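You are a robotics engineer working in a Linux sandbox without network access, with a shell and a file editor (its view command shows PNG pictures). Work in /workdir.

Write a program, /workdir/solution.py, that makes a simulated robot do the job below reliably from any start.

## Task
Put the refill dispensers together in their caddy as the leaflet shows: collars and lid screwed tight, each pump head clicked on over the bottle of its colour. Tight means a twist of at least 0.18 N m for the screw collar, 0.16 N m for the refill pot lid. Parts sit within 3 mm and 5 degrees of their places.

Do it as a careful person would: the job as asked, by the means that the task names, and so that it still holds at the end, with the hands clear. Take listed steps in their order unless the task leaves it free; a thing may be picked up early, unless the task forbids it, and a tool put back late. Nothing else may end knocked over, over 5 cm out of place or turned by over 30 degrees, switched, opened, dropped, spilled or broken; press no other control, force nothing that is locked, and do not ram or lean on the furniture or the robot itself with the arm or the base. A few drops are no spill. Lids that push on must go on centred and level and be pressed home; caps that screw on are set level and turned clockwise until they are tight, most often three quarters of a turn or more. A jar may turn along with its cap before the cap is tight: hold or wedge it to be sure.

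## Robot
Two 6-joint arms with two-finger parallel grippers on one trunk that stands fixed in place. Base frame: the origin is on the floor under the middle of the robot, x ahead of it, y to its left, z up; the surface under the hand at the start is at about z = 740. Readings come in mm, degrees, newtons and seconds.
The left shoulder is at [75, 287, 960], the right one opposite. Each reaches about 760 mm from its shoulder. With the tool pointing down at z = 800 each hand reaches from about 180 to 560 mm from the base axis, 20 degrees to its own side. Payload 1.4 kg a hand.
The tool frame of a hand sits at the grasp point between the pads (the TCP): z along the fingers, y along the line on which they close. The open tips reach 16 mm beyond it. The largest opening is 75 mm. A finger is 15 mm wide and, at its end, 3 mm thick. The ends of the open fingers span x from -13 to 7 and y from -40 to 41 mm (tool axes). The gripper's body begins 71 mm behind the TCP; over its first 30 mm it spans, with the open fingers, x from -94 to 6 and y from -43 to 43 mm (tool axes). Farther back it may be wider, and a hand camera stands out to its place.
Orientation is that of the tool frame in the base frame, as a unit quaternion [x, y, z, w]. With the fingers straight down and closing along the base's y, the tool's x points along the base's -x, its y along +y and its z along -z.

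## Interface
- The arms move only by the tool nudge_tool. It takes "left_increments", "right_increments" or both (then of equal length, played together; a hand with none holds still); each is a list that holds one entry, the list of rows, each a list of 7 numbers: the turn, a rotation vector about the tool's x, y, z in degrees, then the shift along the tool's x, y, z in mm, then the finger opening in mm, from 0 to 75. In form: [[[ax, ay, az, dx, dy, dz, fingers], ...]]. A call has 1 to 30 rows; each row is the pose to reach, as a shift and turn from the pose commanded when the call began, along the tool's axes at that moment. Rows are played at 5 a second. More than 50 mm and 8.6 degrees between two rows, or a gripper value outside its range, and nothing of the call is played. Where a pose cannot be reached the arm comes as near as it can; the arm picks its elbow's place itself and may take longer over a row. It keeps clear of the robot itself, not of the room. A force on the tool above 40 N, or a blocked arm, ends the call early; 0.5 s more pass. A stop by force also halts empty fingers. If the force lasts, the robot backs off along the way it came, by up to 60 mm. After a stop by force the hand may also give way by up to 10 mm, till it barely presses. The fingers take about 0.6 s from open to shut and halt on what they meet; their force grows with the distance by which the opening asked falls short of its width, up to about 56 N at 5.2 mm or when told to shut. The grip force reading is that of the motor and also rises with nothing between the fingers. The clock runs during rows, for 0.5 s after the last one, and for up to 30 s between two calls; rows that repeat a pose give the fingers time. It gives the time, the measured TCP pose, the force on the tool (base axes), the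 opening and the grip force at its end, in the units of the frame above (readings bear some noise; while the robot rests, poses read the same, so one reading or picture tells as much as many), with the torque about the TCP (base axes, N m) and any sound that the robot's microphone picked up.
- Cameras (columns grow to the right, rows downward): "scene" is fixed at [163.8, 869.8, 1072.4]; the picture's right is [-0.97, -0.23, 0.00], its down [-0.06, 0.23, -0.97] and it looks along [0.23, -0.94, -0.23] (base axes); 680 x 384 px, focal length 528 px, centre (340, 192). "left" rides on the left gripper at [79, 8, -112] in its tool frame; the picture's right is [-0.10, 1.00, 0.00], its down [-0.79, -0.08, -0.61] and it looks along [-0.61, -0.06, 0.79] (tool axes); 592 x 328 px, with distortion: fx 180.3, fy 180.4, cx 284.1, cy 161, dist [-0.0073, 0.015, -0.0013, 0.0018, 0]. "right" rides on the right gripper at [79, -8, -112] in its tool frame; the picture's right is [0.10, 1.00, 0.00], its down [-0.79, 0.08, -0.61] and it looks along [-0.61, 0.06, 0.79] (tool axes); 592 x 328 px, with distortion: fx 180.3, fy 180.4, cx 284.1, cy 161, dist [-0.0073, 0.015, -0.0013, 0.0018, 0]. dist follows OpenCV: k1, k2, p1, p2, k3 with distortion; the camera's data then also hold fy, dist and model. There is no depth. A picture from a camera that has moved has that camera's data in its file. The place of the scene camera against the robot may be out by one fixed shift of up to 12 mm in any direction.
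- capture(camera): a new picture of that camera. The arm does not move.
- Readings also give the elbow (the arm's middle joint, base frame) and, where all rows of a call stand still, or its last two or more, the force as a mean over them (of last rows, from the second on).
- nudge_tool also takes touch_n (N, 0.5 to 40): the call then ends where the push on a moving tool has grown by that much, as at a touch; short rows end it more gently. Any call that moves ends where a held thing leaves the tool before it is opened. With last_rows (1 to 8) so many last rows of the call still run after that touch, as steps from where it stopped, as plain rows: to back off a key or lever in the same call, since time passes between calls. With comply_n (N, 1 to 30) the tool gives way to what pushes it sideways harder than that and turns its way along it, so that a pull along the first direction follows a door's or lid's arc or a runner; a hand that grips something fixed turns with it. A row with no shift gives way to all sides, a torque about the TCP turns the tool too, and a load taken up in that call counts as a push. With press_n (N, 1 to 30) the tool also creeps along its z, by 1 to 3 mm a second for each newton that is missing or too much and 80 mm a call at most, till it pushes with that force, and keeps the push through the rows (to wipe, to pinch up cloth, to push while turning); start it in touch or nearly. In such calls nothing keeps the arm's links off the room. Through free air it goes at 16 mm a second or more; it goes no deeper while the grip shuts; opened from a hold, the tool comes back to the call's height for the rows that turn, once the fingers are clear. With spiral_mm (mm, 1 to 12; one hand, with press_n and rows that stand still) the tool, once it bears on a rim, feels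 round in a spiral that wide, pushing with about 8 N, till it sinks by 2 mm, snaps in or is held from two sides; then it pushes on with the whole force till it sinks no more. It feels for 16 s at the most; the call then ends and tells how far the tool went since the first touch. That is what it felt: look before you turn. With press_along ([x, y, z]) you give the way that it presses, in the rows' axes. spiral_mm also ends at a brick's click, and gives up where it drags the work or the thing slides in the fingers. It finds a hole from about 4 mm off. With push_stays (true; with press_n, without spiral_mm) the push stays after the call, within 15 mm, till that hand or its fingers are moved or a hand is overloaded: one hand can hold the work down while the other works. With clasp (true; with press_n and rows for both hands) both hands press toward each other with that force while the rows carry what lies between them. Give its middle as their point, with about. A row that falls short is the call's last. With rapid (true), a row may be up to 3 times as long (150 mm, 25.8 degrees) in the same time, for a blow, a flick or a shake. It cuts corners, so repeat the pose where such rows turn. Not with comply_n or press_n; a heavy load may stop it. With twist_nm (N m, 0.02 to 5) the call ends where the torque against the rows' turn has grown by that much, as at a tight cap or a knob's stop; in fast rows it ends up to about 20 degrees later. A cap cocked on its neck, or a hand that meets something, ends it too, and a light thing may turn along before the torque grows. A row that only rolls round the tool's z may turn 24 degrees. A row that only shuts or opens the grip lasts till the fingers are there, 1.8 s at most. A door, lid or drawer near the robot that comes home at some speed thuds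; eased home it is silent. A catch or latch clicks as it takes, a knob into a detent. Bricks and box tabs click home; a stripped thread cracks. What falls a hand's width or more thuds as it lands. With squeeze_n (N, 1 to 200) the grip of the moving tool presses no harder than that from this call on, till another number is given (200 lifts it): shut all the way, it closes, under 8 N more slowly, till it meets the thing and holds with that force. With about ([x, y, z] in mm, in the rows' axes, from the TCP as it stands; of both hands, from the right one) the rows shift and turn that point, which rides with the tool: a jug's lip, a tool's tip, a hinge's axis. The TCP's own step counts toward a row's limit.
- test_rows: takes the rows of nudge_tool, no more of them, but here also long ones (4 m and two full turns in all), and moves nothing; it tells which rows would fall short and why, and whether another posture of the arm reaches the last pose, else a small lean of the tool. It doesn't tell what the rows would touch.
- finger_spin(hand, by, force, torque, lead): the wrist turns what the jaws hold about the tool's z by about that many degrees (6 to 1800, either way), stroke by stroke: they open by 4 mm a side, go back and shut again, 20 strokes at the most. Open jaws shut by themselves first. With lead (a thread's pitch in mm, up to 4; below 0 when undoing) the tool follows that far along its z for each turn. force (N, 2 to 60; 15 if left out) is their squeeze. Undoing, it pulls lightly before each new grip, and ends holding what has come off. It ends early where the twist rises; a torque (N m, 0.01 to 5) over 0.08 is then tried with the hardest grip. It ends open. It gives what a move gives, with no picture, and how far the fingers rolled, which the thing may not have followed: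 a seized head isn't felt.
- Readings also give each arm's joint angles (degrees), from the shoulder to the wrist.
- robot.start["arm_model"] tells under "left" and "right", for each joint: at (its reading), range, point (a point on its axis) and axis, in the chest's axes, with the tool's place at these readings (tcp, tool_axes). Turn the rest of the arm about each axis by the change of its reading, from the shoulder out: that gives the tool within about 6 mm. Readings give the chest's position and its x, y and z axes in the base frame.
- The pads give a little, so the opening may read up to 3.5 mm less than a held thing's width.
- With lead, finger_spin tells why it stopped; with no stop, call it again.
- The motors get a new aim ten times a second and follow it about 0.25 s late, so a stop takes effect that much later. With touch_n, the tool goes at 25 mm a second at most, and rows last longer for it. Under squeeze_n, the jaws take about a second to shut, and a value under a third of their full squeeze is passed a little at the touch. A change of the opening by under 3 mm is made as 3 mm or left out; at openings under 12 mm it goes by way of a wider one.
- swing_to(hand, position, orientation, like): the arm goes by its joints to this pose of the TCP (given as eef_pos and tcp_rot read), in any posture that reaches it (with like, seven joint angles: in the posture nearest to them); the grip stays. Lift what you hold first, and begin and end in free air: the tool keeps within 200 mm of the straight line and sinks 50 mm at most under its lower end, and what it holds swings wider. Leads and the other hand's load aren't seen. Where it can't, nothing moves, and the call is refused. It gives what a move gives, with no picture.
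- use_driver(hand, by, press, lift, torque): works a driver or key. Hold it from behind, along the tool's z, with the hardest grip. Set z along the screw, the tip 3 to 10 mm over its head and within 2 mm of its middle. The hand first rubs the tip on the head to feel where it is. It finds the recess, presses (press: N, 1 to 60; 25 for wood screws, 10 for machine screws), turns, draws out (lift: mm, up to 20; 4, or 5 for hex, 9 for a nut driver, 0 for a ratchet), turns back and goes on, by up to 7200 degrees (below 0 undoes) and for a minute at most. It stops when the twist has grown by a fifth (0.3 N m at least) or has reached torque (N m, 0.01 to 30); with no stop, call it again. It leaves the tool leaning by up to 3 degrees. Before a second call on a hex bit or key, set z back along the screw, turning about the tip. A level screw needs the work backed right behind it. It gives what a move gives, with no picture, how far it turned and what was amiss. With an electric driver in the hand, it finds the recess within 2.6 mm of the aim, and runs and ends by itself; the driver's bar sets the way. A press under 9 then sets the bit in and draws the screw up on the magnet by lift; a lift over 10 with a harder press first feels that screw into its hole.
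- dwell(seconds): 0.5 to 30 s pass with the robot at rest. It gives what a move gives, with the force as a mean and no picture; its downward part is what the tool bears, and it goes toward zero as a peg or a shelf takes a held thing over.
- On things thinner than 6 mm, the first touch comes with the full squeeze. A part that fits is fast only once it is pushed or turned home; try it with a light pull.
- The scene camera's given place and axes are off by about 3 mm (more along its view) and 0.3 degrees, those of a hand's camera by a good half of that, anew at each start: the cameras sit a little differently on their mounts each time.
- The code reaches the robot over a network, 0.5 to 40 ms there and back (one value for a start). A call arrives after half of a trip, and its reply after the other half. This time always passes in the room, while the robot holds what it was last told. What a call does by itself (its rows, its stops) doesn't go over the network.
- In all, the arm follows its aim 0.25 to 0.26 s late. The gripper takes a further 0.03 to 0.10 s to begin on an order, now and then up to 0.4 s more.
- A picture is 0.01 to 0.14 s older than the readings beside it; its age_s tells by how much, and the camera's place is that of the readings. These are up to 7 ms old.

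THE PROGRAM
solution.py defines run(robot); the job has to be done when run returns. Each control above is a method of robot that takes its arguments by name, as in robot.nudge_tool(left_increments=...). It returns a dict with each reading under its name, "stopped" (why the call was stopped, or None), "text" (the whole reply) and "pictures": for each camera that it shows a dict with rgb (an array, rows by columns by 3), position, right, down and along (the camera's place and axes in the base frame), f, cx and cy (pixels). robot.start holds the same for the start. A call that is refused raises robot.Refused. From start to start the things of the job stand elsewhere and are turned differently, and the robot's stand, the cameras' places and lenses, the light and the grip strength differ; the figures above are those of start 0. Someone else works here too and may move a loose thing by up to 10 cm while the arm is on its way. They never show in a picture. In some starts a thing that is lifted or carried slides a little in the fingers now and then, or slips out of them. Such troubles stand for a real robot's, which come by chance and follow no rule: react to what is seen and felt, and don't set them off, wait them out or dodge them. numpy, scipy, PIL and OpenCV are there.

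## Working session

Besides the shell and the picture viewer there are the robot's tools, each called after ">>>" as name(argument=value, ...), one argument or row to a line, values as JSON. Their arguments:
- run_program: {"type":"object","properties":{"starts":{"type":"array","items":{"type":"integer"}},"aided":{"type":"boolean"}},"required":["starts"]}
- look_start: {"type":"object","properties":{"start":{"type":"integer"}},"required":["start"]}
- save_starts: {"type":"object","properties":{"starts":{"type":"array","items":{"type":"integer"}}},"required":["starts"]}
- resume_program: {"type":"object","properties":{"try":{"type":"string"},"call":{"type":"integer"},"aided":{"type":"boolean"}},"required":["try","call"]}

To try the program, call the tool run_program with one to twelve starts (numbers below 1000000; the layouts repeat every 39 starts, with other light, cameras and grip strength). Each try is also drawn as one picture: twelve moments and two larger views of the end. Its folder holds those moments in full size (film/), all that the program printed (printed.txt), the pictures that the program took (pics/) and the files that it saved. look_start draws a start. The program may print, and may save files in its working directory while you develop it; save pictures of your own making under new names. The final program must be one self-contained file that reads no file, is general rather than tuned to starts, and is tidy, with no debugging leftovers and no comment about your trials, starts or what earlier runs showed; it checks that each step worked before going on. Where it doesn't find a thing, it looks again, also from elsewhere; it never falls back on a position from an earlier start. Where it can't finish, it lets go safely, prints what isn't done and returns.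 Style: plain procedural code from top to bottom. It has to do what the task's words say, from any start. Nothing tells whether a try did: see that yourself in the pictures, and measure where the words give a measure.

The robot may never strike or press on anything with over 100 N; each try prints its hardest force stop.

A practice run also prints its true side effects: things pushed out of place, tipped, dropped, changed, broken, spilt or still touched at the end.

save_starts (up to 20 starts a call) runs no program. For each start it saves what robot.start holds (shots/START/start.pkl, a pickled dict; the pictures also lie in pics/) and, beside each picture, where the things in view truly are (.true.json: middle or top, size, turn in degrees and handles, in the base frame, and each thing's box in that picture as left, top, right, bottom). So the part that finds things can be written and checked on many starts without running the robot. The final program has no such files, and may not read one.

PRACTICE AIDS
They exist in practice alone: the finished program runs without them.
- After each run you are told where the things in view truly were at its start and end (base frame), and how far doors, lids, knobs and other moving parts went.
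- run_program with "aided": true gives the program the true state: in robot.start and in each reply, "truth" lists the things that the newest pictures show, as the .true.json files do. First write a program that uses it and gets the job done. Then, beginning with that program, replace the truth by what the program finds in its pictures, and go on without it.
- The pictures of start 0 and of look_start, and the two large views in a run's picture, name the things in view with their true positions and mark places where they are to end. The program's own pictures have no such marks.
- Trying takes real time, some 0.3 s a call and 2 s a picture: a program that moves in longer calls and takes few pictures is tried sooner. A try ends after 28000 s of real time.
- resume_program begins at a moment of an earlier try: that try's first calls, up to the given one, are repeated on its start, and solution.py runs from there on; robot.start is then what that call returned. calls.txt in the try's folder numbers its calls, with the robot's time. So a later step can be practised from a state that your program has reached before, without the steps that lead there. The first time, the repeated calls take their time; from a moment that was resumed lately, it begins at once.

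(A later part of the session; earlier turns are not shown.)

```bash
cd /workdir; cat src/10_geometry.py src/20_shapes.py
```

```text
"""Puts the refill dispensers together in their caddy.

Lengths are in mm and angles in degrees; poses are 4 x 4 matrices in the base frame.
"""
import functools
import itertools
from types import SimpleNamespace

import cv2
import numpy as np
from scipy.linalg import block_diag
from scipy.spatial.transform import Rotation

TABLE = 740.0
UP = np.array([0.0, 0.0, 1.0])
SIDE = {"left": 1.0, "right": -1.0}
JOINT_RANGE = np.array([[-148, 173], [-88, 118], [18, 175], [-88, 88], [2, 178], [-118, 118]], float)
TOOL_DOWN = np.diag([-1.0, 1.0, -1.0])
BACKLASH = np.array([0.12, 0.0, 0.0, 0.0, 0.05, 0.0])
FRICTION = np.array([0.14, 0.35, 0.17, 0.22, 0.22, 0.18])  # degrees by which a moving joint trails
STIFFNESS = np.array([1.35, 1.35, 1.35, 0.175, 0.175, 0.175])  # N m a degree
WRIST_TO_TCP = np.array([-44.0, 0.0, -166.3])

S = SimpleNamespace()  # the robot, its readings and calibration, and what is known of the things


class Mishap(Exception):
    """A step has not gone as planned."""


def note(*words):
    pass


# ---------------------------------------------------------------- geometry and kinematics

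def rot_x(a):
    c, s = np.cos(np.radians(a)), np.sin(np.radians(a))
    return np.array([[1, 0, 0], [0, c, -s], [0, s, c]])


def rot_y(a):
    c, s = np.cos(np.radians(a)), np.sin(np.radians(a))
    return np.array([[c, 0, s], [0, 1, 0], [-s, 0, c]])


def rot_z(a):
    c, s = np.cos(np.radians(a)), np.sin(np.radians(a))
    return np.array([[c, -s, 0], [s, c, 0], [0, 0, 1]])


def rot(vector):
    return cv2.Rodrigues(np.radians(np.asarray(vector, float)))[0]


def rot_vector(R):
    return Rotation.from_matrix(R).as_rotvec(degrees=True)


def pose(position, R=np.eye(3)):
    T = np.eye(4)
    T[:3, :3], T[:3, 3] = R, position
    return T


def inverse(T):
    return pose(-T[:3, 3] @ T[:3, :3], T[:3, :3].T)


def apply(T, points):
    return np.asarray(points, float) @ T[:3, :3].T + T[:3, 3]


def moved(T, step):
    """T shifted by step[:3] and turned about its own origin by step[3:], along the outer axes."""
    return pose(T[:3, 3] + step[:3], rot(step[3:]) @ T[:3, :3])


def difference(A, B):
    """The step that takes B to A."""
    return np.r_[A[:3, 3] - B[:3, 3], rot_vector(A[:3, :3] @ B[:3, :3].T)]


def raised(T, height):
    return pose(T[:3, 3] + UP * height, T[:3, :3])


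def turned(T, centre, vector):
    R = rot(vector)
    return pose(centre + R @ (T[:3, 3] - centre), R @ T[:3, :3])


def unit(v):
    return v / np.maximum(np.linalg.norm(v, axis=-1, keepdims=True), 1e-9)


def wrap(angle, period=360.0):
    return (angle + period / 2) % period - period / 2


def bearing(v):
    return np.degrees(np.arctan2(v[1], v[0]))


def heading(angle):
    return rot_z(angle)[:, 0]


def tilt_of(T):
    return np.degrees(np.arccos(np.clip(T[2, 2], -1, 1)))


def tool_axes(yaw, pitch=0.0, roll=0.0):
    """Fingers down with the camera behind them as seen along yaw; pitch swings them forward."""
    return rot_z(yaw) @ rot_y(-pitch) @ rot_x(roll) @ TOOL_DOWN


def shoulder(hand):
    return np.array([60.0, 300.0 * SIDE[hand], 960.0])


def arm_chain(hand, q):
    """The tool's pose, and a point on each joint's axis with the direction of that axis."""
    s = SIDE[hand]
    R1 = rot_z(-s * q[0])
    R2 = R1 @ rot_y(q[1])
    R3 = R2 @ rot_y(q[2] - 90)
    R4 = R3 @ rot_y(q[3] - 90)
    R5 = R4 @ rot_x(s * (q[4] - 90))
    R6 = R5 @ rot_z(s * q[5])
    points = np.cumsum([shoulder(hand), R1 @ [20, 0, 0], R2 @ [0, 0, 264], R3 @ [245, 0, 60],
                        R4 @ [0, 0, -74], [0, 0, 0]], axis=0)
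    axes = np.array([-s * UP, R1[:, 1], R1[:, 1], R1[:, 1], s * R4[:, 0], s * R5[:, 2]])
    return pose(points[5] + R6 @ WRIST_TO_TCP, R6 @ TOOL_DOWN), points, axes


def forward(hand, q):
    return arm_chain(hand, q)[0]


def jacobian(hand, q, point=None):
    """The step of the tool, or of a point that rides with it, for one degree of each joint."""
    T, points, axes = arm_chain(hand, q)
    lever = (T[:3, 3] if point is None else point) - points
    return np.vstack([np.radians(np.cross(axes, lever)).T, axes.T])


def joints_for(hand, T):
    """The joint angles for a tool pose, or None where it is too far away."""
    s = SIDE[hand]
    R6 = T[:3, :3] @ TOOL_DOWN
    wrist = T[:3, 3] - R6 @ WRIST_TO_TCP - shoulder(hand)
    azimuth = bearing(wrist)
    M = rot_z(-azimuth) @ R6
    pitch = np.arctan2(M[0, 2], M[2, 2])
    x = np.hypot(wrist[0], wrist[1]) - 20 + 74 * np.sin(pitch)
    z = wrist[2] + 74 * np.cos(pitch)
    upper, fore = 264.0, np.hypot(245, 60)
    cosine = (x * x + z * z - upper ** 2 - fore ** 2) / (2 * upper * fore)
    if abs(cosine) > 1:
        return None
    bend = np.arccos(cosine)
    lift = np.arctan2(x, z) - np.arctan2(fore * np.sin(bend), upper + fore * cosine)
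    elbow = bend + np.arctan2(60, 245)
    q = np.degrees([0, lift, elbow, pitch - lift - elbow + np.pi,
                    np.pi / 2 - s * np.arcsin(np.clip(M[1, 2], -1, 1)), s * np.arctan2(M[1, 0], M[1, 1])])
    q[0] = -s * azimuth
    return q


def sag(q):
    """How far the wrist gives way under the hand's weight."""
    return np.array([0, 0, 0, np.sin(np.radians(q[1:4].sum())), 0.35 * np.cos(np.radians(q[4])), 0])


def tool_at(hand, q):
    """Where the tool truly is at these joint readings."""
    return S.stand[hand] @ forward(hand, q + sag(q) + S.zero[hand]) @ S.flange[hand]


def joints_at(hand, T):
    """The joint readings at which the tool truly is at this pose, or None."""
    q = joints_for(hand, inverse(S.stand[hand]) @ T @ inverse(S.flange[hand]))
    return None if q is None else q - S.zero[hand] - sag(q - S.zero[hand])


def joint_room(q):
    """How many degrees the joint nearest to its end has left."""
    return -90.0 if q is None else min((q - JOINT_RANGE[:, 0]).min(), (JOINT_RANGE[:, 1] - q).min())


# ---------------------------------------------------------------- shapes

def box(x, y, z0, z1, cx=0.0, cy=0.0):
    return False, np.array([cx - x, cy - y, z0], float), np.array([cx + x, cy + y, z1], float)


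def drum(radius, z0, z1):
    return True, np.array([-radius, -radius, z0], float), np.array([radius, radius, z1], float)


POCKETS = (-93.0, -31.0, 31.0, 93.0)
POCKET_HALF = 20.55
POCKET_FLOOR = 8.0
CADDY_TOP = 30.0
BOARD_TOP = 8.0
RACK_Y = 65.0
RACK_HOLES = (-70.0, 0.0, 70.0)

# Each thing's origin is the middle of its foot. The caddy's logo and a head's nozzle face -y.
SOLIDS = {
    "caddy": [box(128, 38, 0, CADDY_TOP)],
    "bottle": [box(20, 20, 0, 80), drum(11.2, 80, 94)],
    "pot": [box(20, 20, 0, 45), drum(18, 45, 56)],
    "lid": [drum(21.7, 0, 16)],
    "collar": [drum(15, 0, 17)],
    "head": [drum(9, 0, 18), box(3, 9, 11.5, 16, cy=-17)],
    "insert": [drum(2, 0, 62), drum(6.5, 62, 80), drum(11.2, 80, 81), drum(6, 81, 96.5), drum(3, 96.5, 108.5)],
    "tray": [box(110, 100, 0, 8)],
    "board": [box(115, 110, 0, 8)],
    "rack": [box(100, 13, 84, 90), box(3, 13, 0, 84, cx=-97), box(3, 13, 0, 84, cx=97)],
    "leaflet": [box(212, 100, low, low + 60, cy=100 + 0.35 * low) for low in range(0, 300, 60)],
    "wall": [box(600, 50, 0, 600, cy=50)],
    "cloth": [drum(30, 0, 60)],
    "shelf": [box(172, 440, 810, 897)],
}


@functools.lru_cache(None)
def extent(kind):
    """The middle and half size of the box round a kind of thing."""
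    low, high = (pick([solid[i] for solid in SOLIDS[kind]], 0) for pick, i in ((np.min, 1), (np.max, 2)))
    return (low + high) / 2, (high - low) / 2


def edge_rows(points, along, first, second, radius, crease):
    """Edge samples: core point, direction, the two faces' normals, rounding, and whether the fold shows."""
    count = len(points)
    columns = [np.broadcast_to(v, (count, 3)) for v in (points, along, first, second)]
    return np.c_[np.hstack(columns), np.full(count, radius), np.full(count, crease)]


def spaced(a, b, gap):
    a, b = np.array(a, float), np.array(b, float)
    count = max(int(np.linalg.norm(b - a) / gap), 2)
    return a + np.linspace(0.1, 0.9, count)[:, None] * (b - a), unit(b - a)


def ring(radius, z, gap, face=1, wall=1, rounding=0.0, crease=True):
    """A round rim between a face that looks up or down and a wall that looks out or in."""
    out = np.array([heading(a) for a in np.linspace(0, 360, int(2 * np.pi * radius / gap), endpoint=False)])
    core = (radius - wall * rounding) * out + (z - face * rounding) * UP
    return edge_rows(core, np.cross(UP, out), face * UP, wall * out, rounding, crease)


def flanks(radius, z0, z1, gap):
    points, along = spaced((0, 0, z0), (0, 0, z1), gap)
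    return np.vstack([edge_rows(points, along, 0.0, 0.0, side * radius, False) for side in (-1, 1)])


def frame(x, y, z, gap, cx=0.0, cy=0.0, face=1, wall=1, rounding=0.0, crease=True):
    """A square rim, as ring gives a round one."""
    rows = []
    for turn, reach, half in ((0, x, y), (90, y, x), (180, x, y), (270, y, x)):
        out, across = heading(turn), heading(turn + 90) * (half - rounding)
        middle = [cx, cy, z - face * rounding] + out * (reach - wall * rounding)
        rows.append(edge_rows(*spaced(middle - across, middle + across, gap), face * UP, wall * out, rounding, crease))
    return np.vstack(rows)


def jar(shoulder_z, top, neck, mouth, label, foot=1.8, rounding=5):
    rows = [frame(20, 20, shoulder_z, 4, rounding=rounding, crease=False),
            frame(20, 20, foot, 3, face=-1, rounding=rounding, crease=False),
            ring(neck, top, 3, crease=False), ring(mouth, top, 2.5, wall=-1), flanks(neck, shoulder_z + 1, top - 1, 3)]
    half, low, high = label
    for turn in range(0, 360, 90):
        out, across = heading(turn), heading(turn + 90)
        corner = (20 - rounding) * (out + across)
        rows.append(edge_rows(*spaced(corner + UP * foot, corner + UP * shoulder_z, 4), out, across, rounding, False))
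        corners = [20 * out + a * across + z * UP for a, z in ((-half, low), (half, low), (half, high), (-half, high))]
        rows += [edge_rows(*spaced(corners[i - 1], corners[i], 3.5), out, out, 0.0, True) for i in range(4)]
    return np.vstack(rows)


def cap(radius, top, rounding, bore, gap):
    return np.vstack([ring(radius, top, gap, rounding=rounding, crease=False), flanks(radius, 1, top - 1, gap),
                      ring(radius, 0, gap, face=-1, crease=False), ring(bore, 0, 0.6 * gap, face=-1, wall=-1)])


EDGES = {
    "caddy": np.vstack([frame(POCKET_HALF, POCKET_HALF, CADDY_TOP, 6, cx, wall=-1) for cx in POCKETS]
                       + [frame(128, 38, CADDY_TOP, 9)]),
    "tray": frame(110, 100, BOARD_TOP, 12, crease=False),
    "board": frame(115, 110, BOARD_TOP, 12, crease=False),
    "bottle": jar(79, 94, 11.1, 7.7, (15.45, 40.1, 62.1)),
    "pot": jar(45.3, 56, 17.8, 14.25, (15.5, 24.5, 41)),
    "lid": cap(21.7, 16, 0.5, 18.7, 3),
    "collar": np.vstack([cap(15, 17, 0.3, 12, 2.5), ring(6.25, 17, 1.5, wall=-1)]),
    "head": np.vstack([cap(9, 18, 2.5, 3.2, 1.8), frame(3, 8.5, 11.5, 1.6, cy=-17.5, face=-1, crease=False),
                       frame(3, 8.5, 16, 1.6, cy=-17.5, crease=False)]),
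    "insert": np.vstack([flanks(2, 0, 58, 7), flanks(6.5, 62, 80, 3), flanks(6, 81, 96.5, 2.5), flanks(2.9, 96.5, 108.5, 2.5),
                         ring(2, 0, 0.5, face=-1, crease=False), ring(6.5, 62, 1.5, face=-1, rounding=1, crease=False),
                         ring(11.25, 80, 2.5, face=-1, crease=False), ring(11.25, 81, 2.5, crease=False),
                         ring(6, 96.5, 2, crease=False), ring(2.9, 108.5, 1.5, rounding=0.5, crease=False)]),
}
# By what share blur and shine may make a thing look larger or smaller than it is.
SWELL = {"bottle": 0.015, "pot": 0.015, "lid": 0.02, "collar": 0.03, "head": 0.04, "insert": 0.02, "caddy": 0.002}


def outline(kind, eye):
    """Points and directions of the edges that a thing shows to an eye, all in the thing's frame."""
    core, along, first, second, rest = np.split(EDGES[kind], [3, 6, 9, 12], axis=1)
    ray = unit(eye - core)
    facing = np.array([(first * ray).sum(1), (second * ray).sum(1)])
    aside, middle = unit(np.cross(along, ray)), first + second
    aside *= np.where((aside * middle).sum(1) < 0, -1, 1)[:, None]
    both = facing.min(0) > 0.12
    points = core + rest[:, :1] * np.where(both[:, None], unit(middle), aside)
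    shown = np.where(both, rest[:, 1] > 0, (facing.max(0) > 0.12) | ~middle.any(1))
    return points, along, shown & ~is_hidden(eye, points, kind, -1.5)


def is_hidden(eye, points, kind, grow):
    """Which points a thing, grown by a margin, hides from the eye; all in the thing's frame."""
    ray = points - eye
    ray = np.where(np.abs(ray) < 1e-9, 1e-9, ray)
    hidden = np.zeros(len(points), bool)
    for is_round, low, high in SOLIDS[kind]:
        t0, t1 = (low - grow - eye) / ray, (high + grow - eye) / ray
        near, far = np.minimum(t0, t1).max(1), np.maximum(t0, t1).min(1)
        if is_round:
            a, b = (ray[:, :2] ** 2).sum(1), ray[:, :2] @ eye[:2]
            root = np.sqrt(np.maximum(b * b - a * (eye[:2] @ eye[:2] - (high[0] + grow) ** 2), 0))
            near, far = np.maximum(near, (-b - root) / a), np.minimum(far, (-b + root) / a)
        hidden |= (near < far) & (near < 1) & (far > 0)
    return hidden


def finger_corners(side, opening):
    """Two convex pieces of a finger in the tool frame: its tip and its root."""
    def level(z, front, thick):
        return [(x, side * (opening / 2 + t), z) for x, t in ((7, 0), (7, thick), (front, 0), (front, 3))]
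    return (np.array(level(16, -6, 3) + level(-20, -42, 11)),
            np.array(level(-20, -42, 11) + level(-48, -74, 19) + level(-62, -94, 24) + level(-70, -94, 24)))
```

```bash
cd /workdir; cat src/40_motion.py src/50_calibration.py
```

```text
# ---------------------------------------------------------------- moving

def read_pose(reply, hand):
    return pose(reply[hand + "_eef_pos"], Rotation.from_quat(reply[hand + "_tcp_rot"]).as_matrix())


def take(reply):
    """Keeps a reply's readings, and follows on which side of its backlash each joint lies."""
    S.reading = reply
    for hand in SIDE:
        q = np.delete(reply[hand + "_joint angles"], 2)
        J = jacobian(hand, q)
        weighted = J.T * [0.15, 0.15, 0.15, 0.6, 0.6, 0.6]
        q = q + np.linalg.solve(weighted @ J + np.eye(6), weighted @ difference(read_pose(reply, hand), forward(hand, q)))
        S.slack[hand] = np.clip(S.slack[hand] - (q - S.q.get(hand, q)), -BACKLASH, BACKLASH)
        S.q[hand] = q
    return reply


def call(control, **arguments):
    try:
        return take(getattr(S.robot, control)(**arguments))
    except S.robot.Refused as refusal:
        raise Mishap(f"the robot has refused: {refusal}") from None


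def tool(hand):
    return tool_at(hand, S.q[hand] + S.slack[hand])


def aim(hand):
    return tool_at(hand, S.aim[hand])


def width(hand):
    return S.reading[hand + "_width"]


def filled(hand, joints, shift=46.0, turn=8.2):
    """The joints from the aim on, with rows put in where a step is longer than this."""
    rows = [S.aim[hand]]
    for q in joints:
        step = difference(forward(hand, q), forward(hand, rows[-1]))
        count = int(max(np.linalg.norm(step[:3]) / shift, np.linalg.norm(step[3:]) / turn)) + 1
        rows += list(np.linspace(rows[-1], q, count + 1)[1:])
    return rows[1:]


def play(hand, joints, opening=None, wait=0, **options):
    """Runs the arm through a list of joint readings; tells whether a twist that was asked for stopped it.

    The fingers go to their opening after so many rows as wait says.
    """
    joints, before = filled(hand, joints), S.opening[hand]
    S.opening[hand] = before if opening is None else float(opening)
    openings = [before] * wait + [S.opening[hand]] * len(joints)
    for first in range(0, len(joints), 30):
        back = inverse(forward(hand, S.aim[hand]))
        steps = [back @ forward(hand, q) for q in joints[first:first + 30]]
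        rows = [[*rot_vector(D[:3, :3]).tolist(), *D[:3, 3].tolist(), fingers] for D, fingers in zip(steps, openings[first:])]
        reply = call("nudge_tool", **{hand + "_increments": [rows]}, **options)
        S.aim[hand] = S.q[hand] if reply["stopped"] else joints[first:first + 30][-1]
        if "out of reach" in reply["text"] and not reply["stopped"]:
            S.aim[hand] = S.q[hand]
            call("swing_to", hand=hand, position=reply[hand + "_eef_pos"], orientation=reply[hand + "_tcp_rot"],
                 like=reply[hand + "_joint angles"])
            raise Mishap("the arm has fallen short")
        if S.holding[hand] and width(hand) < 3:
            raise Mishap("it has slipped out of the fingers")
        if reply["stopped"] and "twist_nm" not in options:
            raise Mishap("the arm has been stopped")
        if reply["stopped"]:
            return True
    return False


def check_way(hand):
    """Makes sure that the hand, which should have moved through free air, is not held up."""
    lag = difference(forward(hand, S.q[hand]), forward(hand, S.aim[hand] - S.load[hand]))[:3]
    if np.linalg.norm(lag) > 10 and np.linalg.norm(S.reading[hand + "_wrist_force"]) > 7.5:
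        raise Mishap("something is in the way")


def eased(count):
    """Shares of a way that begins and ends gently."""
    t = np.arange(1, count + 1) / count
    return t - 0.7 * np.sin(2 * np.pi * t) / (2 * np.pi)


def straight(hand, A, B, pace=30.0):
    """The joints along a straight way at up to pace mm a row, or None where it leaves the reach."""
    step = difference(B, A)
    count = int(np.ceil(1.7 * max(np.linalg.norm(step[:3]) / pace, np.linalg.norm(step[3:]) / 7.0, 0.1)))
    joints = [joints_at(hand, moved(A, share * step)) for share in eased(count)]
    return joints if min(map(joint_room, joints)) > 0 else None


def sweep(hand, a, b):
    """The joints from a to b, each turning evenly."""
    poses = [forward(hand, a + share * (b - a)) for share in np.linspace(0, 1, 7)]
    steps = np.array([difference(B, A) for A, B in zip(poses, poses[1:])])
    rows = max(np.linalg.norm(steps[:, :3], axis=1).max() / 44, np.linalg.norm(steps[:, 3:], axis=1).max() / 8, 0.1)
    return [a + share * (b - a) for share in eased(int(np.ceil(1.7 * 6 * rows)))]


def go(hand, T, opening=None, pace=30.0, **options):
    joints = straight(hand, aim(hand), T, pace)
    if joints is None:
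        raise Mishap("a pose is out of reach")
    return play(hand, joints + joints[-1:], opening, **options)


def set_fingers(hand, opening, **options):
    return play(hand, [S.aim[hand]] * 2, opening, **options)


def look(hand):
    lens = S.robot.capture(camera=hand)["pictures"][hand]
    return make_view(hand, lens, S.q[hand] + S.slack[hand], width(hand))


def begin(robot):
    S.robot, S.q, S.wood, S.things, S.working, S.front_known = robot, {}, {}, [], None, False
    S.slack = {hand: np.zeros(6) for hand in SIDE}
    S.load = {hand: np.zeros(6) for hand in SIDE}
    S.zero = {hand: np.zeros(6) for hand in SIDE}
    S.stand = {hand: np.eye(4) for hand in SIDE}
    S.flange = {hand: np.eye(4) for hand in SIDE}
    S.holding = {hand: None for hand in SIDE}
    take(robot.start)
    S.aim = dict(S.q)
    S.opening = {hand: 75.0 for hand in SIDE}


def lead_for(hand, q, force, point):
    """By how many degrees the aim has to lead the soft joints for a force at a point of the tool."""
    J = jacobian(hand, q + S.zero[hand], apply(forward(hand, q + S.zero[hand]), point))
    return np.degrees(J[:3].T @ force) / 1000 / STIFFNESS


def creep(hand, T, pace=4.0):
    """A slow straight move from where the tool is, with friction and load made up for."""
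    way = straight(hand, tool(hand), T, pace)
    if way is None:
        raise Mishap("a pose is out of reach")
    extra = (FRICTION + BACKLASH) * np.tanh((way[-1] - S.q[hand] - S.slack[hand]) / 0.12) + S.load[hand]
    play(hand, [q + extra for q in way + way[-1:]])
    check_way(hand)


def settle(hand, T, tolerance=0.7, point=np.zeros(3), tries=6):
    """Creeps till a point that rides with the tool lies where pose T puts it; gives the miss."""
    for attempt in range(tries + 1):
        miss = np.linalg.norm((apply(tool(hand), point) - apply(T, point)) * [1, 1, 0.5])
        if miss < tolerance or attempt == tries or attempt > 1 and miss > 3:
            return miss
        creep(hand, T)


def shift(hand, vector, pace=30.0, **options):
    """Moves the aim, and with it the tool, by a vector."""
    T = aim(hand)
    return go(hand, pose(T[:3, 3] + vector, T[:3, :3]), pace=pace, **options)


# ---------------------------------------------------------------- calibration

def polar_pose(hand, azimuth, radius, z, pitch=0.0, yaw=0.0):
    """A tool pose given about the hand's own shoulder, with angles counted outward."""
    azimuth, yaw = SIDE[hand] * azimuth, SIDE[hand] * yaw
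    place = shoulder(hand) + radius * heading(azimuth)
    return pose([place[0], place[1], z], tool_axes(azimuth + yaw, pitch))


def swing(hand, T, opening=None):
    joints = sweep(hand, S.aim[hand], joints_at(hand, T))
    return play(hand, joints + joints[-1:] * 2, opening)


def parking_pose(hand):
    """Up and aside; what the hand holds stays level."""
    pitch = 0 if S.holding[hand] is None else max(-np.degrees(np.arcsin(aim(hand)[2, 0])), 0)
    return polar_pose(hand, 10, 260 + 3 * pitch, 1000, pitch)


def park(hand):
    swing(hand, parking_pose(hand))


def vantage(hand, target, distance, yaw=0.0, pitch=0.0, roll=0.0, lowest=900.0):
    """A pose in reach from which the hand's camera shows the target clear of the fingers."""
    outward = bearing(target - shoulder(hand))
    R = tool_axes(outward + yaw, pitch, roll)
    place = target - R @ (MOUNT[hand][:3, 3] + distance * np.array([-0.33, 0.0, 0.94]))
    place[2] = max(place[2], lowest)
    for back in sorted(range(-200, 300, 10), key=abs):
        T = pose(place - back * heading(outward), R)
        if joint_room(joints_at(hand, T)) > 5 and T[0, 3] > 215:
            return T
    return None


def sight_caddy(view, guesses):
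    """The caddy as one view shows it, starting from these poses, or None."""
    caddy = SimpleNamespace(kind="caddy")
    spread = [20, 20, 15, 4, 4, 6]
    fits = [fit_edges(caddy, T, [view], spread, (6, 4, 3, 2, 2)) for T in guesses]
    best = max(fits, key=lambda fit: fit.match * (fit.count > 70))
    fits = [best] + [fit_edges(caddy, best.T @ pose([shift, 0, 0]), [view], spread, (4, 3, 2, 2)) for shift in (-62, 62)]
    best = max(fits, key=lambda fit: fit.match * (fit.count > 70))
    best.view, best.camera = view, view.camera
    return best if best.match > 0.8 and best.count > 70 else None


def set_errors(x):
    """Sets the arms' model from a list of errors: the trunk's, then each arm's seat, joints and camera."""
    chest = pose([0, 0, 960])
    trunk = chest @ moved(np.eye(4), x[:6]) @ inverse(chest)
    for hand, (seat, zero, mount) in zip(SIDE, x[6:42].reshape(2, 3, 6)):
        S.stand[hand] = trunk @ moved(pose(shoulder(hand)), seat) @ pose(-shoulder(hand))
        S.zero[hand] = zero
        S.flange[hand] = moved(MOUNT[hand], mount) @ inverse(MOUNT[hand])


def calibrate(sightings):
    """Fits the arms' errors so that all sightings show one caddy that stands level on the table."""
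    first = sightings[0].T
    level = pose([first[0, 3], first[1, 3], TABLE], rot_z(bearing(first[:, 0])))
    arm = [2, 2, 2, 0.3, 0.3, 0.01] + [1.2, 1.2, 1.2, 2.5, 2.5, 3] + [1, 1, 1, 0.15, 0.15, 0.15]
    stiffness = 1 / np.array([8, 6, 4, 0.5, 1.0, 0.8] + arm + arm + [100, 100, 30]) ** 2
    noise = np.diag([0.4, 0.4, 0.3, 0.06, 0.06, 0.06]) ** 2
    scales = [np.linalg.cholesky(np.linalg.inv(np.linalg.inv(s.information) + noise)).T for s in sightings]
    seen = [s.T if s.T[:3, 0] @ level[:3, 0] > 0 else s.T @ pose([0, 0, 0], rot_z(180)) for s in sightings]

    def misses(x):
        set_errors(x)
        caddy = moved(level, np.array([x[42], x[43], 0, 0, 0, x[44]]))
        return np.concatenate([scale @ difference(s.camera @ inverse(camera_pose(s.view)) @ caddy, T)
                               for s, scale, T in zip(sightings, scales, seen)])

    x = np.zeros(len(stiffness))
    for scale in (100, 30, 10, 5, 3, 2, 2):
        miss = misses(x)
        if scale > 4:
            J = np.array([misses(x + 0.001 * e) - miss for e in np.eye(len(x))]).T / 0.001
        weight = np.repeat(1 / (1 + (miss.reshape(-1, 6) ** 2).mean(1) / scale ** 2), 6)
        x -= np.linalg.solve(J.T @ (J * weight[:, None]) + np.diag(stiffness), J.T @ (weight * miss) + stiffness * x)
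    miss = misses(x).reshape(-1, 6)
    S.errors = x
    return moved(level, np.array([x[42], x[43], 0, 0, 0, x[44]])), np.sqrt((miss ** 2).mean(1))


def survey(hand):
    """Pictures of the hand's half of the table."""
    views = []
    for azimuth, radius, pitch in ((25, 300, 10), (15, 440, 20), (-12, 450, 20), (-15, 330, 15), (-42, 340, 15),
                                   (-40, 250, 0), (0, 230, 0)):
        swing(hand, polar_pose(hand, azimuth + (0, -8, 8)[S.attempt % 3], radius, 960, pitch))
        views.append(look(hand))
    return views


def study_caddy(hand, T):
    """Sightings of the caddy from postures that differ in every joint."""
    views, sightings = [], []
    for distance, yaw, pitch, roll in ((250, 0, 10, 0), (240, -60, 5, 20), (270, -25, 30, -20),
                                       (300, 0, 40, 0), (270, 25, 30, 20), (240, 60, 5, -20)):
        spot = vantage(hand, T[:3, 3] + UP * CADDY_TOP, distance, yaw, pitch, roll, lowest=920)
        if spot is not None:
            swing(hand, spot)
            views.append(look(hand))
            sighting = sight_caddy(views[-1], [T] + [guess for _, guess in caddy_guesses(views[-1])[:2]])
            sightings += [sighting] if sighting else []
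    return views, sightings


def learn_the_arms():
    """Looks over the table and calibrates both arms on the caddy; gives the views and the caddy's pose."""
    views = []
    set_errors(np.zeros(42))
    for hand in SIDE:
        park(hand)
    for hand in SIDE:
        views += survey(hand)
        park(hand)
    sightings = [sight_caddy(view, [guess for _, guess in caddy_guesses(view)[:3]]) for view in views]
    sightings = sorted(filter(None, sightings), key=lambda s: -s.match * min(s.count, 150))
    if not sightings:
        raise Mishap("the caddy is not to be seen")
    for hand in SIDE:
        T, _ = calibrate(sightings)
        more_views, more_sightings = study_caddy(hand, T)
        views, sightings = views + more_views, sightings + more_sightings
        park(hand)
    T, misses = calibrate(sightings)
    note("calibration", [s.view.hand[0] for s in sightings], misses)
    agreeing = [sighting.view.hand for sighting, miss in zip(sightings, misses) if miss < 3]
    if min(map(agreeing.count, SIDE)) < 4 or len(agreeing) < 0.75 * len(sightings):
        raise Mishap("the pictures of the caddy do not agree")
    for view in views:
        view.camera = camera_pose(view)
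    return views, T
```

```bash
cd /workdir; cat src/30_vision.py src/35_colours.py src/55_finding.py
```

```text
# ---------------------------------------------------------------- pictures

def mount_of(hand):
    s = SIDE[hand]
    right, along = unit(np.array([-0.0975 * s, 0.9952, 0])), unit(np.array([-0.6094, -0.0599 * s, 0.7906]))
    down = unit(np.cross(along, right))
    return pose([79.0, 7.7 * s, -112.3], np.c_[np.cross(down, along), down, along])


MOUNT = {hand: mount_of(hand) for hand in SIDE}


def camera_pose(view):
    return tool_at(view.hand, view.q) @ MOUNT[view.hand]


def project(lens, camera, points):
    """The pixels of points for a camera at that pose; what lies behind it lands outside the picture."""
    local = (points - camera[:3, 3]) @ camera[:3, :3]
    depth = np.maximum(local[..., 2], 1.0)
    x, y = local[..., 0] / depth, local[..., 1] / depth
    r2 = np.minimum(x * x + y * y, 5.0)
    k1, k2, p1, p2 = lens["dist"][:4]
    gain = 1 + r2 * (k1 + k2 * r2)
    u = x * gain + 2 * p1 * x * y + p2 * (r2 + 2 * x * x)
    v = y * gain + 2 * p2 * x * y + p1 * (r2 + 2 * y * y)
    return np.stack([lens["f"] * u + lens["cx"], lens["fy"] * v + lens["cy"]], -1) - 0.5


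def free_of_gripper(hand, lens, opening):
    """The part of a hand's picture that its own gripper leaves free."""
    mask = np.full(lens["rgb"].shape[:2], 255, np.uint8)
    s, half = SIDE[hand], opening / 2
    pieces = [*finger_corners(1, opening), *finger_corners(-1, opening),
              np.array(list(itertools.product((-90, 4), (-44, 44), (-72, -100)))),
              np.array(list(itertools.product((-75, -14), (-32, 32), (-100, -150)))),
              np.array(list(itertools.product((-26, 5), (s * (half - 31), s * (half + 20)), (-59, -72))))]
    for corners in pieces:
        pixels = project(lens, MOUNT[hand], corners)
        cv2.fillConvexPoly(mask, cv2.convexHull(np.round(pixels).astype(np.int32)), 0)
    return mask


def make_view(hand, lens, q, opening):
    bare = free_of_gripper(hand, lens, opening)
    view = SimpleNamespace(hand=hand, lens=lens, q=q, image=lens["rgb"].astype(np.float32), masks=None, vivid=None,
                           bare=bare, free=cv2.erode(bare, np.ones((7, 7), np.uint8), borderValue=0))
    view.camera = camera_pose(view)
    return view


def vivid(view):
    """The picture with colour and shade stressed, in which a coloured thing stands out even in shadow."""
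    if view.vivid is None:
        light = np.log(view.image + 30)
        shade = light.mean(2, keepdims=True)
        view.vivid = np.dstack([190 * (light - shade), 110 * shade])
    return view.vivid


def sample(image, pixels, method=cv2.INTER_LINEAR):
    grid = pixels.astype(np.float32).reshape(-1, pixels.shape[-2], 2)
    values = cv2.remap(image, grid, None, method)
    return values.reshape(pixels.shape[:-1] + image.shape[2:])


def top_view(view, z, xs, ys):
    """The picture laid on a level plane, rows along x and columns along y, and where it is valid."""
    grid = np.stack(np.broadcast_arrays(xs[:, None], ys[None, :], float(z)), -1)
    pixels = project(view.lens, view.camera, grid)
    steep = unit(view.camera[:3, 3] - grid)[..., 2] > 0.3
    return sample(view.image, pixels), (sample(view.free, pixels) == 255) & steep


def visible_edges(view, thing, T, others):
    """Edge samples of a thing at pose T that the view shows: local points, pixels and normals."""
    eye = view.camera[:3, 3]
    local, directions, shown = outline(thing.kind, apply(inverse(T), eye))
    points = apply(T, local)
    pixels = project(view.lens, view.camera, points)
    along = unit(project(view.lens, view.camera, points + directions @ T[:3, :3].T) - pixels)
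    seen = shown & (sample(view.bare if thing.kind == "head" else view.free, pixels) == 255)
    for other in others:
        into = inverse(other.T)
        seen &= ~is_hidden(apply(into, eye), apply(into, points), other.kind, other.halo)
    return local[seen], pixels[seen], np.c_[-along[seen, 1], along[seen, 0]]


def nearest_edges(image, pixels, normals, reach):
    """How far along each normal the picture has an edge, and how strong it is."""
    steps = np.arange(-reach - 1, reach + 1.01, 0.5)
    across = pixels[:, None] + steps[None, :, None] * normals[:, None]
    along = np.c_[normals[:, 1], -normals[:, 0]][:, None]
    profile = sum(sample(image, across + k * along, cv2.INTER_CUBIC) for k in (-1, 0, 1)) / 3
    slope = np.linalg.norm(profile[:, 3:] - profile[:, :-3], axis=2)
    places = (steps[3:] + steps[:-3]) / 2
    is_peak = (slope[:, 1:-1] >= slope[:, :-2]) & (slope[:, 1:-1] > slope[:, 2:])
    merit = is_peak * np.sqrt(slope[:, 1:-1]) * np.exp(-0.5 * (places[1:-1] / (0.8 * reach)) ** 2)
    row, k = np.arange(len(pixels)), merit.argmax(1) + 1
    a, b, c = slope[row, k - 1], slope[row, k], slope[row, k + 1]
    offset = places[k] + 0.5 * np.clip(0.5 * (a - c) / np.minimum(a - 2 * b + c, -1e-6), -0.5, 0.5)
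    return offset, b * (merit.max(1) > 0)


def fit_edges(thing, T, views, spread, reaches=(3, 2, 2), others=(), swell=1e-4, about=None):
    """Moves pose T till the thing's edges lie on those of the views.

    spread limits the shifts and turns, which are those of the frame named about where there is one;
    swell limits the share by which blur may make the thing look larger or smaller.
    """
    prior, middle, size, freedoms = T, extent(thing.kind)[0], 0.0, np.eye(7)
    if about is not None:
        freedoms = block_diag(about[:3, :3], about[:3, :3], 1)
        freedoms[:3, 3:6] = np.radians(np.cross(about[:3, :3].T, (T - about)[:3, 3])).T
    stiffness = np.linalg.inv(freedoms @ np.diag(np.r_[spread, swell] ** 2) @ freedoms.T)
    for reach in reaches:
        slopes, misses, weights = [np.zeros((0, 7))], [np.zeros(0)], [np.zeros(0)]
        for view in views:
            points, pixels, normals = visible_edges(view, thing, T, others)
            if len(points):
                points = points + size * (points - middle)
                pixels = project(view.lens, view.camera, apply(T, points))
                offset, strength = nearest_edges(vivid(view) if thing.kind == "head" else view.image, pixels, normals, reach)
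                nudged = [apply(moved(T, 0.01 * e), points) for e in np.eye(6)] + [apply(T, points + 0.01 * (points - middle))]
                slopes.append(100 * ((project(view.lens, view.camera, np.array(nudged)) - pixels) * normals).sum(2).T)
                misses.append(offset)
                weights.append(np.clip(strength / 22, 0, 1) ** 2)
        A, miss, weight = np.vstack(slopes), np.concatenate(misses), np.concatenate(weights)
        step, pull = np.zeros(7), stiffness @ np.r_[difference(prior, T), -size]
        for scale in (reach / 2, reach / 3, reach / 5, reach / 5):
            w = weight / (1 + ((miss - A @ step) / scale) ** 2) / 0.5 ** 2
            information = A.T @ (A * w[:, None])
            step = np.linalg.solve(information + stiffness, A.T @ (w * miss) + pull)
        T, size = moved(T, step[:6]), size + step[6]
    agree = (np.abs(miss - A @ step) < 0.8) * np.sqrt(weight)
    return SimpleNamespace(T=T, size=size, information=information[:6, :6], count=len(miss),
                           match=agree.sum() / max(len(miss), 1))


def caddy_guesses(view):
    """Level poses at which the view shows something like the row of dark pockets, best first."""
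    step = 2.5
    xs, ys = np.arange(130, 720, step), np.arange(-400, 480, step)
    image, valid = top_view(view, TABLE + CADDY_TOP, xs, ys)
    wooden = cv2.blur((image[..., 0] > 1.2 * image[..., 2]).astype(np.float32), (3, 3)) > 0.8
    light = cv2.GaussianBlur(np.log(image.mean(2) + 8), (0, 0), 1.0)
    slope = np.stack(np.gradient(light), -1)
    slope *= (cv2.erode((valid & wooden).astype(np.uint8), np.ones((3, 3), np.uint8))
              / (np.linalg.norm(slope, axis=2) + 0.06))[..., None]
    rims = np.vstack([frame(POCKET_HALF, POCKET_HALF, 0, 2.5, cx) for cx in POCKETS])
    guesses = []
    for yaw in range(0, 180, 4):
        R = rot_z(yaw)
        cells = np.round(rims[:, :3] @ R.T / step).astype(int) + 48
        outward = rims[:, 9:12] @ R.T
        score = 0
        for axis in range(2):
            kernel = np.zeros((97, 97), np.float32)
            np.add.at(kernel, (cells[:, 0], cells[:, 1]), outward[:, axis] / len(rims))
            score = score + cv2.filter2D(slope[..., axis], -1, kernel, borderType=cv2.BORDER_CONSTANT)
        for _ in range(3):
            i, j = np.unravel_index(score.argmax(), score.shape)
            guesses.append((score[i, j], pose([xs[i], ys[j], TABLE], R)))
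            score[max(i - 10, 0):i + 11, max(j - 10, 0):j + 11] = 0
    guesses.sort(key=lambda guess: -guess[0])
    return guesses[:6]


# ---------------------------------------------------------------- colours

def tints(image):
    """Red against green, blue against green, and brightness, on a logarithmic scale."""
    light = np.log(image + 4.0)
    return np.stack([light[..., 0] - light[..., 1], light[..., 2] - light[..., 1], light[..., 1]], -1)


def learn_wood(views):
    """Notes the tint of the table in each camera; all colours are told against it."""
    for hand in SIDE:
        tops = [top_view(view, TABLE, np.arange(260, 560, 8.0), np.arange(-450, 450, 8.0)) for view in views if view.hand == hand]
        pixels = tints(np.vstack([image[valid] for image, valid in tops]))
        warmth = pixels[:, 0] - pixels[:, 1]
        S.wood[hand] = np.median(pixels[np.abs(warmth - np.percentile(warmth, 60)) < 0.15], 0)


def colours(view):
    """A mask of the picture for each colour."""
    if view.masks is None:
        red, blue, light = np.moveaxis(tints(cv2.GaussianBlur(view.image, (0, 0), 0.7)) - S.wood[view.hand], -1, 0)
        neutral = (np.abs(red + 0.16) < 0.11) & (np.abs(blue - 0.31) < 0.14)
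        masks = {"green": (red < -0.26) & (blue < 0.24) & (red + 0.4 * blue < -0.22),
                 "blue": (blue - red > 0.68) & (red < -0.24) & (blue > 0.36),
                 "pink": (red > 0.04) & (blue > 0.2),
                 "gold": (red > -0.24) & ((blue < -0.26) | (red + 0.3 * blue < -0.065) & (blue < 0.02 + 0.14 * (light > 0.3))),
                 "wood": (np.abs(red) < 0.12) & (np.abs(blue + 0.03) < 0.21),
                 "grey": neutral & (light < -0.15), "white": neutral & (light >= -0.15)}
        masks["gold"] = cv2.morphologyEx(masks["gold"].astype(np.uint8), cv2.MORPH_OPEN, np.ones((3, 3), np.uint8)) > 0
        view.masks = {name: mask & (light > -2.3) & (view.free > 0) for name, mask in masks.items()}
    return view.masks
# ---------------------------------------------------------------- finding things

CELL = 3.0
XS, YS = np.arange(130, 740, CELL), np.arange(-690, 690, CELL)
NUMBERS = itertools.count()
LYING = rot_x(90)
# The ways in which a kind of thing can rest, as turns from upright.
RESTS = {"bottle": [np.eye(3), LYING], "pot": [np.eye(3), LYING, rot_x(180)],
         "lid": [np.eye(3), rot_x(180)], "collar": [np.eye(3), LYING, rot_x(180)],
         "head": [np.eye(3), rot_x(180), LYING @ rot_z(76.5), LYING @ rot_z(-76.5)], "insert": [rot_x(83.5)],
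         "caddy": [np.eye(3)]}
UPRIGHT = {"bottle": 0.15, "pot": 0.2, "lid": 0.08, "collar": 0.08, "head": 0.04, "insert": 0.0}  # how much likelier that is


def new_thing(kind, T=None, colour=None):
    thing = SimpleNamespace(number=next(NUMBERS), kind=kind, T=T, colour=colour, halo=1.5, held=None, match=1.0, seat=None, failed=[])
    S.things.append(thing)
    return thing


def things_of(*kinds):
    return [thing for thing in S.things if thing.kind in kinds and thing.T is not None]


@functools.lru_cache(None)
def hulls(kind):
    """The corners of each convex piece of a thing."""
    return [np.array([high[0] * heading(a) + z * UP for a in range(0, 360, 30) for z in (low[2], high[2])] if is_round
                     else list(itertools.product(*zip(low, high)))) for is_round, low, high in SOLIDS[kind]]


def silhouette(view, kind, T, corner=(0, 0), size=None):
    """The pixels that a thing at pose T covers, in the whole picture or in a window of it."""
    mask = np.zeros(size or view.free.shape, np.uint8)
    for points in hulls(kind):
        points = apply(T, points)
        if ((points - view.camera[:3, 3]) @ view.camera[:3, 2]).min() > 5:
            pixels = np.clip(project(view.lens, view.camera, points) - corner, -2000, 2000)
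            cv2.fillConvexPoly(mask, cv2.convexHull(np.round(8 * pixels).astype(np.int32)), 1, shift=3)
    return mask


def unexplained(view, thing):
    """The part of a picture in which neither the gripper nor another known thing shows."""
    covered = sum(silhouette(view, other.kind, other.T) for other in things_of("rack", *RESTS) if other is not thing)
    return (view.free > 0) & (cv2.dilate(covered, np.ones((3, 3), np.uint8)) == 0)


def share_maps(views, names, z, masks=None):
    """For each colour and each cell of a level plane, the share of the views that show the colour there."""
    grid = np.stack(np.broadcast_arrays(XS[:, None], YS[None, :], float(z)), -1)
    total = np.zeros(grid.shape[:2] + (len(names) + 1,))
    for view, mask in zip(views, masks or [view.free > 0 for view in views]):
        layers = np.dstack([mask & colours(view)[name] for name in names] + [mask]).astype(np.float32)
        ray = view.camera[:3, 3] - grid
        steepness = np.maximum(ray[..., 2], 0) / np.linalg.norm(ray, axis=2)
        total += sample(layers, project(view.lens, view.camera, grid)) * (steepness ** 3 * (steepness > 0.25))[..., None]
    return np.moveaxis(total[..., :-1] / (total[..., -1:] + 0.01), -1, 0).astype(np.float32)


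def best_patch(layers, yaws, allowed):
    """The level pose at which rectangles, each (map, x from, x to, y from, y to, weight), hold the most."""
    best, reach = (-np.inf, None), 80
    offsets = np.stack(np.meshgrid(*[CELL * np.arange(-reach, reach + 1)] * 2, indexing="ij"), -1)
    for yaw in yaws:
        x, y = np.moveaxis(offsets @ rot_z(yaw)[:2, :2], -1, 0)
        score = 0
        for image, x0, x1, y0, y1, weight in layers:
            inside = np.clip(np.minimum.reduce([x - x0, x1 - x, y - y0, y1 - y]) / CELL + 0.5, 0, 1)
            score = score + cv2.filter2D(image, -1, (weight * inside).astype(np.float32), borderType=cv2.BORDER_CONSTANT)
        i, j = np.unravel_index(np.where(allowed, score, -np.inf).argmax(), score.shape)
        if score[i, j] > best[0]:
            best = score[i, j], pose([XS[i], YS[j], TABLE], rot_z(yaw))
    return best[1]


def find_furniture(views):
    """Finds the boards, the rack, the leaflet, the walls, the cloth and the table's front edge."""
    wood, grey, white = share_maps(views, ("wood", "grey", "white"), TABLE + 4)
    x, y = np.meshgrid(XS, YS, indexing="ij")
    new_thing("shelf", np.eye(4))
    for kind, side in (("tray", y > 0), ("board", y < 0)):
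        a, b = extent(kind)[1][:2]
        layers = [(grey - wood, -a, a, -b, b, 1), (wood, -a - 20, a + 20, -b - 20, b + 20, 1), (wood, -a, a, -b, b, -1)]
        board = new_thing(kind, best_patch(layers, range(-120, -59, 2), side))
        board.T = fit_edges(board, board.T, views, [4, 4, 0.1, 0.01, 0.01, 2], (4, 3, 2, 2)).T
    new_thing("rack", board.T @ pose([0, RACK_Y, BOARD_TOP]))
    layers = [(white - wood, -210, 210, 0, 25, 1), (wood - white, -235, 235, -25, 0, 1),
              (wood - white, -250, -215, 0, 25, 1), (wood - white, 215, 250, 0, 25, 1)]
    new_thing("leaflet", best_patch(layers, range(-110, -69, 2), x > 450))
    pink = share_maps(views, ("pink",), TABLE + 25)[0]
    cloth = cv2.erode((pink > 0.7).astype(np.uint8), cv2.getStructuringElement(cv2.MORPH_ELLIPSE, (21, 21)))
    rim = cloth > cv2.erode(cloth, np.ones((3, 3), np.uint8))
    for place in np.c_[x[rim], y[rim]]:
        if all(np.linalg.norm(place - other.T[:2, 3]) > 35 for other in things_of("cloth")):
            new_thing("cloth", pose([*place, TABLE]))
    middle = (XS > board.T[0, 3] - 150) & (XS < board.T[0, 3] + 100)
    walled = ((grey + white)[middle] > 0.5).mean(0) > 0.6
    for turn, side, near in ((0, 1, things_of("tray")[0]), (180, -1, board)):
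        beyond = side * YS[walled & (side * (YS - near.T[1, 3]) > 150)]
        new_thing("wall", pose([400, side * (beyond.min(initial=700) - 8), TABLE], rot_z(turn)))
    front = XS[(wood[:, np.abs(YS) < 300] > 0.7).mean(1) > 0.6].min()
    patches = cv2.connectedComponents((pink > 0.5).astype(np.uint8))[1]
    S.table = (x > front) & ~np.isin(patches, patches[cloth > 0])


def ground_at(points):
    """The height of the table or board under points."""
    on_board = [(np.abs(apply(inverse(board.T), points)[..., :2]) < extent(board.kind)[1][:2]).all(-1)
                for board in things_of("tray", "board")]
    return TABLE + BOARD_TOP * np.any(on_board, 0)


def middle_of(kind):
    return UP * extent(kind)[0][2]


def centre(thing):
    return apply(thing.T, middle_of(thing.kind))


def resting(kind, R, place):
    """The pose of a thing, turned by R, that rests with its middle over a place."""
    lowest = (np.vstack(hulls(kind)) @ R[2]).min()
    return pose([*(place[:2] - R[:2] @ middle_of(kind)), ground_at([*place[:2], TABLE]) - lowest], R)


def likeness(thing, T, windows):
    """How well a thing at pose T matches a patch of its colour in the windows, from 0 to 1; each may be a little off."""
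    both = either = 0.0
    for w in windows:
        shape = silhouette(w.view, thing.kind, T, w.corner, w.open.shape)
        inside, around = (cv2.matchTemplate(w.padded, mask.astype(np.float32), cv2.TM_CCORR)
                          for mask in (shape, cv2.dilate(shape, w.margin) - shape))
        shown = np.count_nonzero(shape & w.open)
        best = (w.discount * inside / (shown + around + 1)).argmax()
        both += w.weight * min(inside.flat[best], shown) * w.discount.flat[best]
        either += w.weight * (shown + around.flat[best])
    return both / max(either, 1e-9)


def windows_round(thing, point, views, masks):
    """The best few views of a point, each cut down to what lies near it."""
    windows, radius = [], np.linalg.norm(np.vstack(hulls(thing.kind)) - middle_of(thing.kind), axis=1).max() + 7
    cross = np.vstack([np.eye(3), -np.eye(3)])
    for view, mask in zip(views, masks):
        ray = point - view.camera[:3, 3]
        distance, squareness = np.linalg.norm(ray), unit(ray) @ view.camera[:3, 2] * -unit(ray)[2]
        around = project(view.lens, view.camera, point + radius * cross @ view.camera[:3, :3].T)
        low, high = np.clip([around.min(0), around.max(0) + 1], 0, mask.shape[::-1]).astype(int)
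        core = sample(mask.astype(np.float32), project(view.lens, view.camera, point + 0.35 * radius * cross)).mean()
        if core > 0.6 and squareness > 0.25 and (high - low).min() > 4:
            cut = np.s_[low[1]:high[1], low[0]:high[0]]
            colour = (colours(view)[thing.colour] & mask)[cut].astype(np.uint8)
            gap = int((3600 if thing.kind in ("bottle", "pot") else 400) / distance) // 2 * 2 + 1
            colour = cv2.morphologyEx(np.pad(colour, gap), cv2.MORPH_CLOSE, np.ones((gap, gap), np.uint8))[gap:-gap, gap:-gap] & mask[cut]
            shifts = np.arange(-3, 4) * distance / view.lens["f"]
            windows.append(SimpleNamespace(view=view, corner=low, open=mask[cut], padded=np.pad(colour, 3).astype(np.float32),
                                           margin=np.ones((int(1000 / distance) * 2 + 3,) * 2, np.uint8), rank=distance / (core ** 2 * squareness),
                                           discount=1 - 0.004 * np.add.outer(shifts ** 2, shifts ** 2),
                                           weight=(core * squareness) ** 2 / np.prod(np.ptp(around, axis=0)) / distance))
    return sorted(windows, key=lambda w: w.rank)[:4]


def climb(thing, R, place, windows):
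    """Shifts and turns a resting thing for as long as it covers its colour better."""
    x = np.array([place[0], place[1], 0.0])
    best = likeness(thing, resting(thing.kind, R, x), windows)
    for size in (5, 2.5, 1.2):
        for step in size * np.vstack([np.diag([1, 1, 3]), np.diag([-1, -1, -3])]):
            for _ in range(4):
                score = likeness(thing, resting(thing.kind, rot_z((x + step)[2]) @ R, x + step), windows)
                if score <= best:
                    break
                x, best = x + step, score
    return best, resting(thing.kind, rot_z(x[2]) @ R, x)


def spots_for(thing, views, masks):
    """The places where the views show a patch of the thing's colour and about its size."""
    size, points = min(extent(thing.kind)[1][0], 16) / CELL, []
    taken = [other for other in things_of("leaflet", "wall", "cloth", *RESTS) if other is not thing]
    for z in TABLE + np.array({"bottle": (70, 25), "pot": (50, 25)}.get(thing.kind, (13,))):
        share = share_maps(views, (thing.colour,), z, masks)[0]
        score = cv2.GaussianBlur(share, (0, 0), 0.6 * size) - cv2.GaussianBlur(share, (0, 0), 2.5 * size)
        peaks = np.argwhere(S.table & (score > 0.08) & (score == cv2.dilate(score, np.ones((11, 11), np.uint8))))
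        spots = [np.array([XS[i], YS[j], TABLE + 4 + middle_of(thing.kind)[2]]) for i, j in sorted(peaks, key=lambda p: -score[tuple(p)])]
        points += [spot for spot in spots if all(gap_to(other, np.r_[spot, 0][None]) > 3 for other in taken)
                   and all(np.linalg.norm(spot - point) > 8 for point in points)][:5]
    return points


def edge_match(thing, T, views):
    """The pose near T that the views bear out by their edges, each on its own, and how well they do."""
    others = [other for other in things_of("rack", *RESTS) if other is not thing]
    fits = [fit_edges(thing, T, [view], [3, 3, 0.3, 0.1, 0.1, 8], (4, 3, 2, 2), others, SWELL[thing.kind]) for view in views]
    step = np.median([difference(fit.T, T) for fit in fits], 0) * [1, 1, 0, 0, 0, 1]
    return sum(fit.match * fit.count for fit in fits) / (sum(fit.count for fit in fits) + 5), moved(T, step)


def find(thing, views, near=None):
    """Looks for a thing that rests on the table or a board, and notes its pose; tells whether it is there."""
    masks, found, checked = [unexplained(view, thing) for view in views], [], []
    for point in spots_for(thing, views, masks):
        windows = windows_round(thing, point, views, masks)
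        for rest in RESTS[thing.kind] if windows and (near is None or np.linalg.norm((point - near)[:2]) < 25) else ():
            turns = sorted((rot_z(yaw) @ rest for yaw in range(0, 360, 20)),
                           key=lambda R: -likeness(thing, resting(thing.kind, R, point), windows))
            found.append((*climb(thing, turns[0], point, windows), windows))
    for score, T, windows in sorted(found, key=lambda item: -item[0])[:5]:
        for yaw in (0, -25, 25) if thing.kind in ("bottle", "pot") else (0,):
            match, fitted = edge_match(thing, turned(T, apply(T, middle_of(thing.kind)), yaw * UP), [w.view for w in windows[:3]])
            checked.append((score + match + UPRIGHT[thing.kind] * (T[2, 2] > 0.9), score, match, fitted))
    checked.sort(key=lambda item: -item[0])
    note("  find", thing.kind, thing.colour, [(round(float(m), 2), round(float(s), 2), T[:2, 3].round().tolist(), round(tilt_of(T))) for t, s, m, T in checked[:5]])
    if not checked or checked[0][0] < 1.1 or checked[0][2] < 0.42:
        return False
    thing.score, _, _, thing.T = checked[0]
    thing.seat = None
    return True
```

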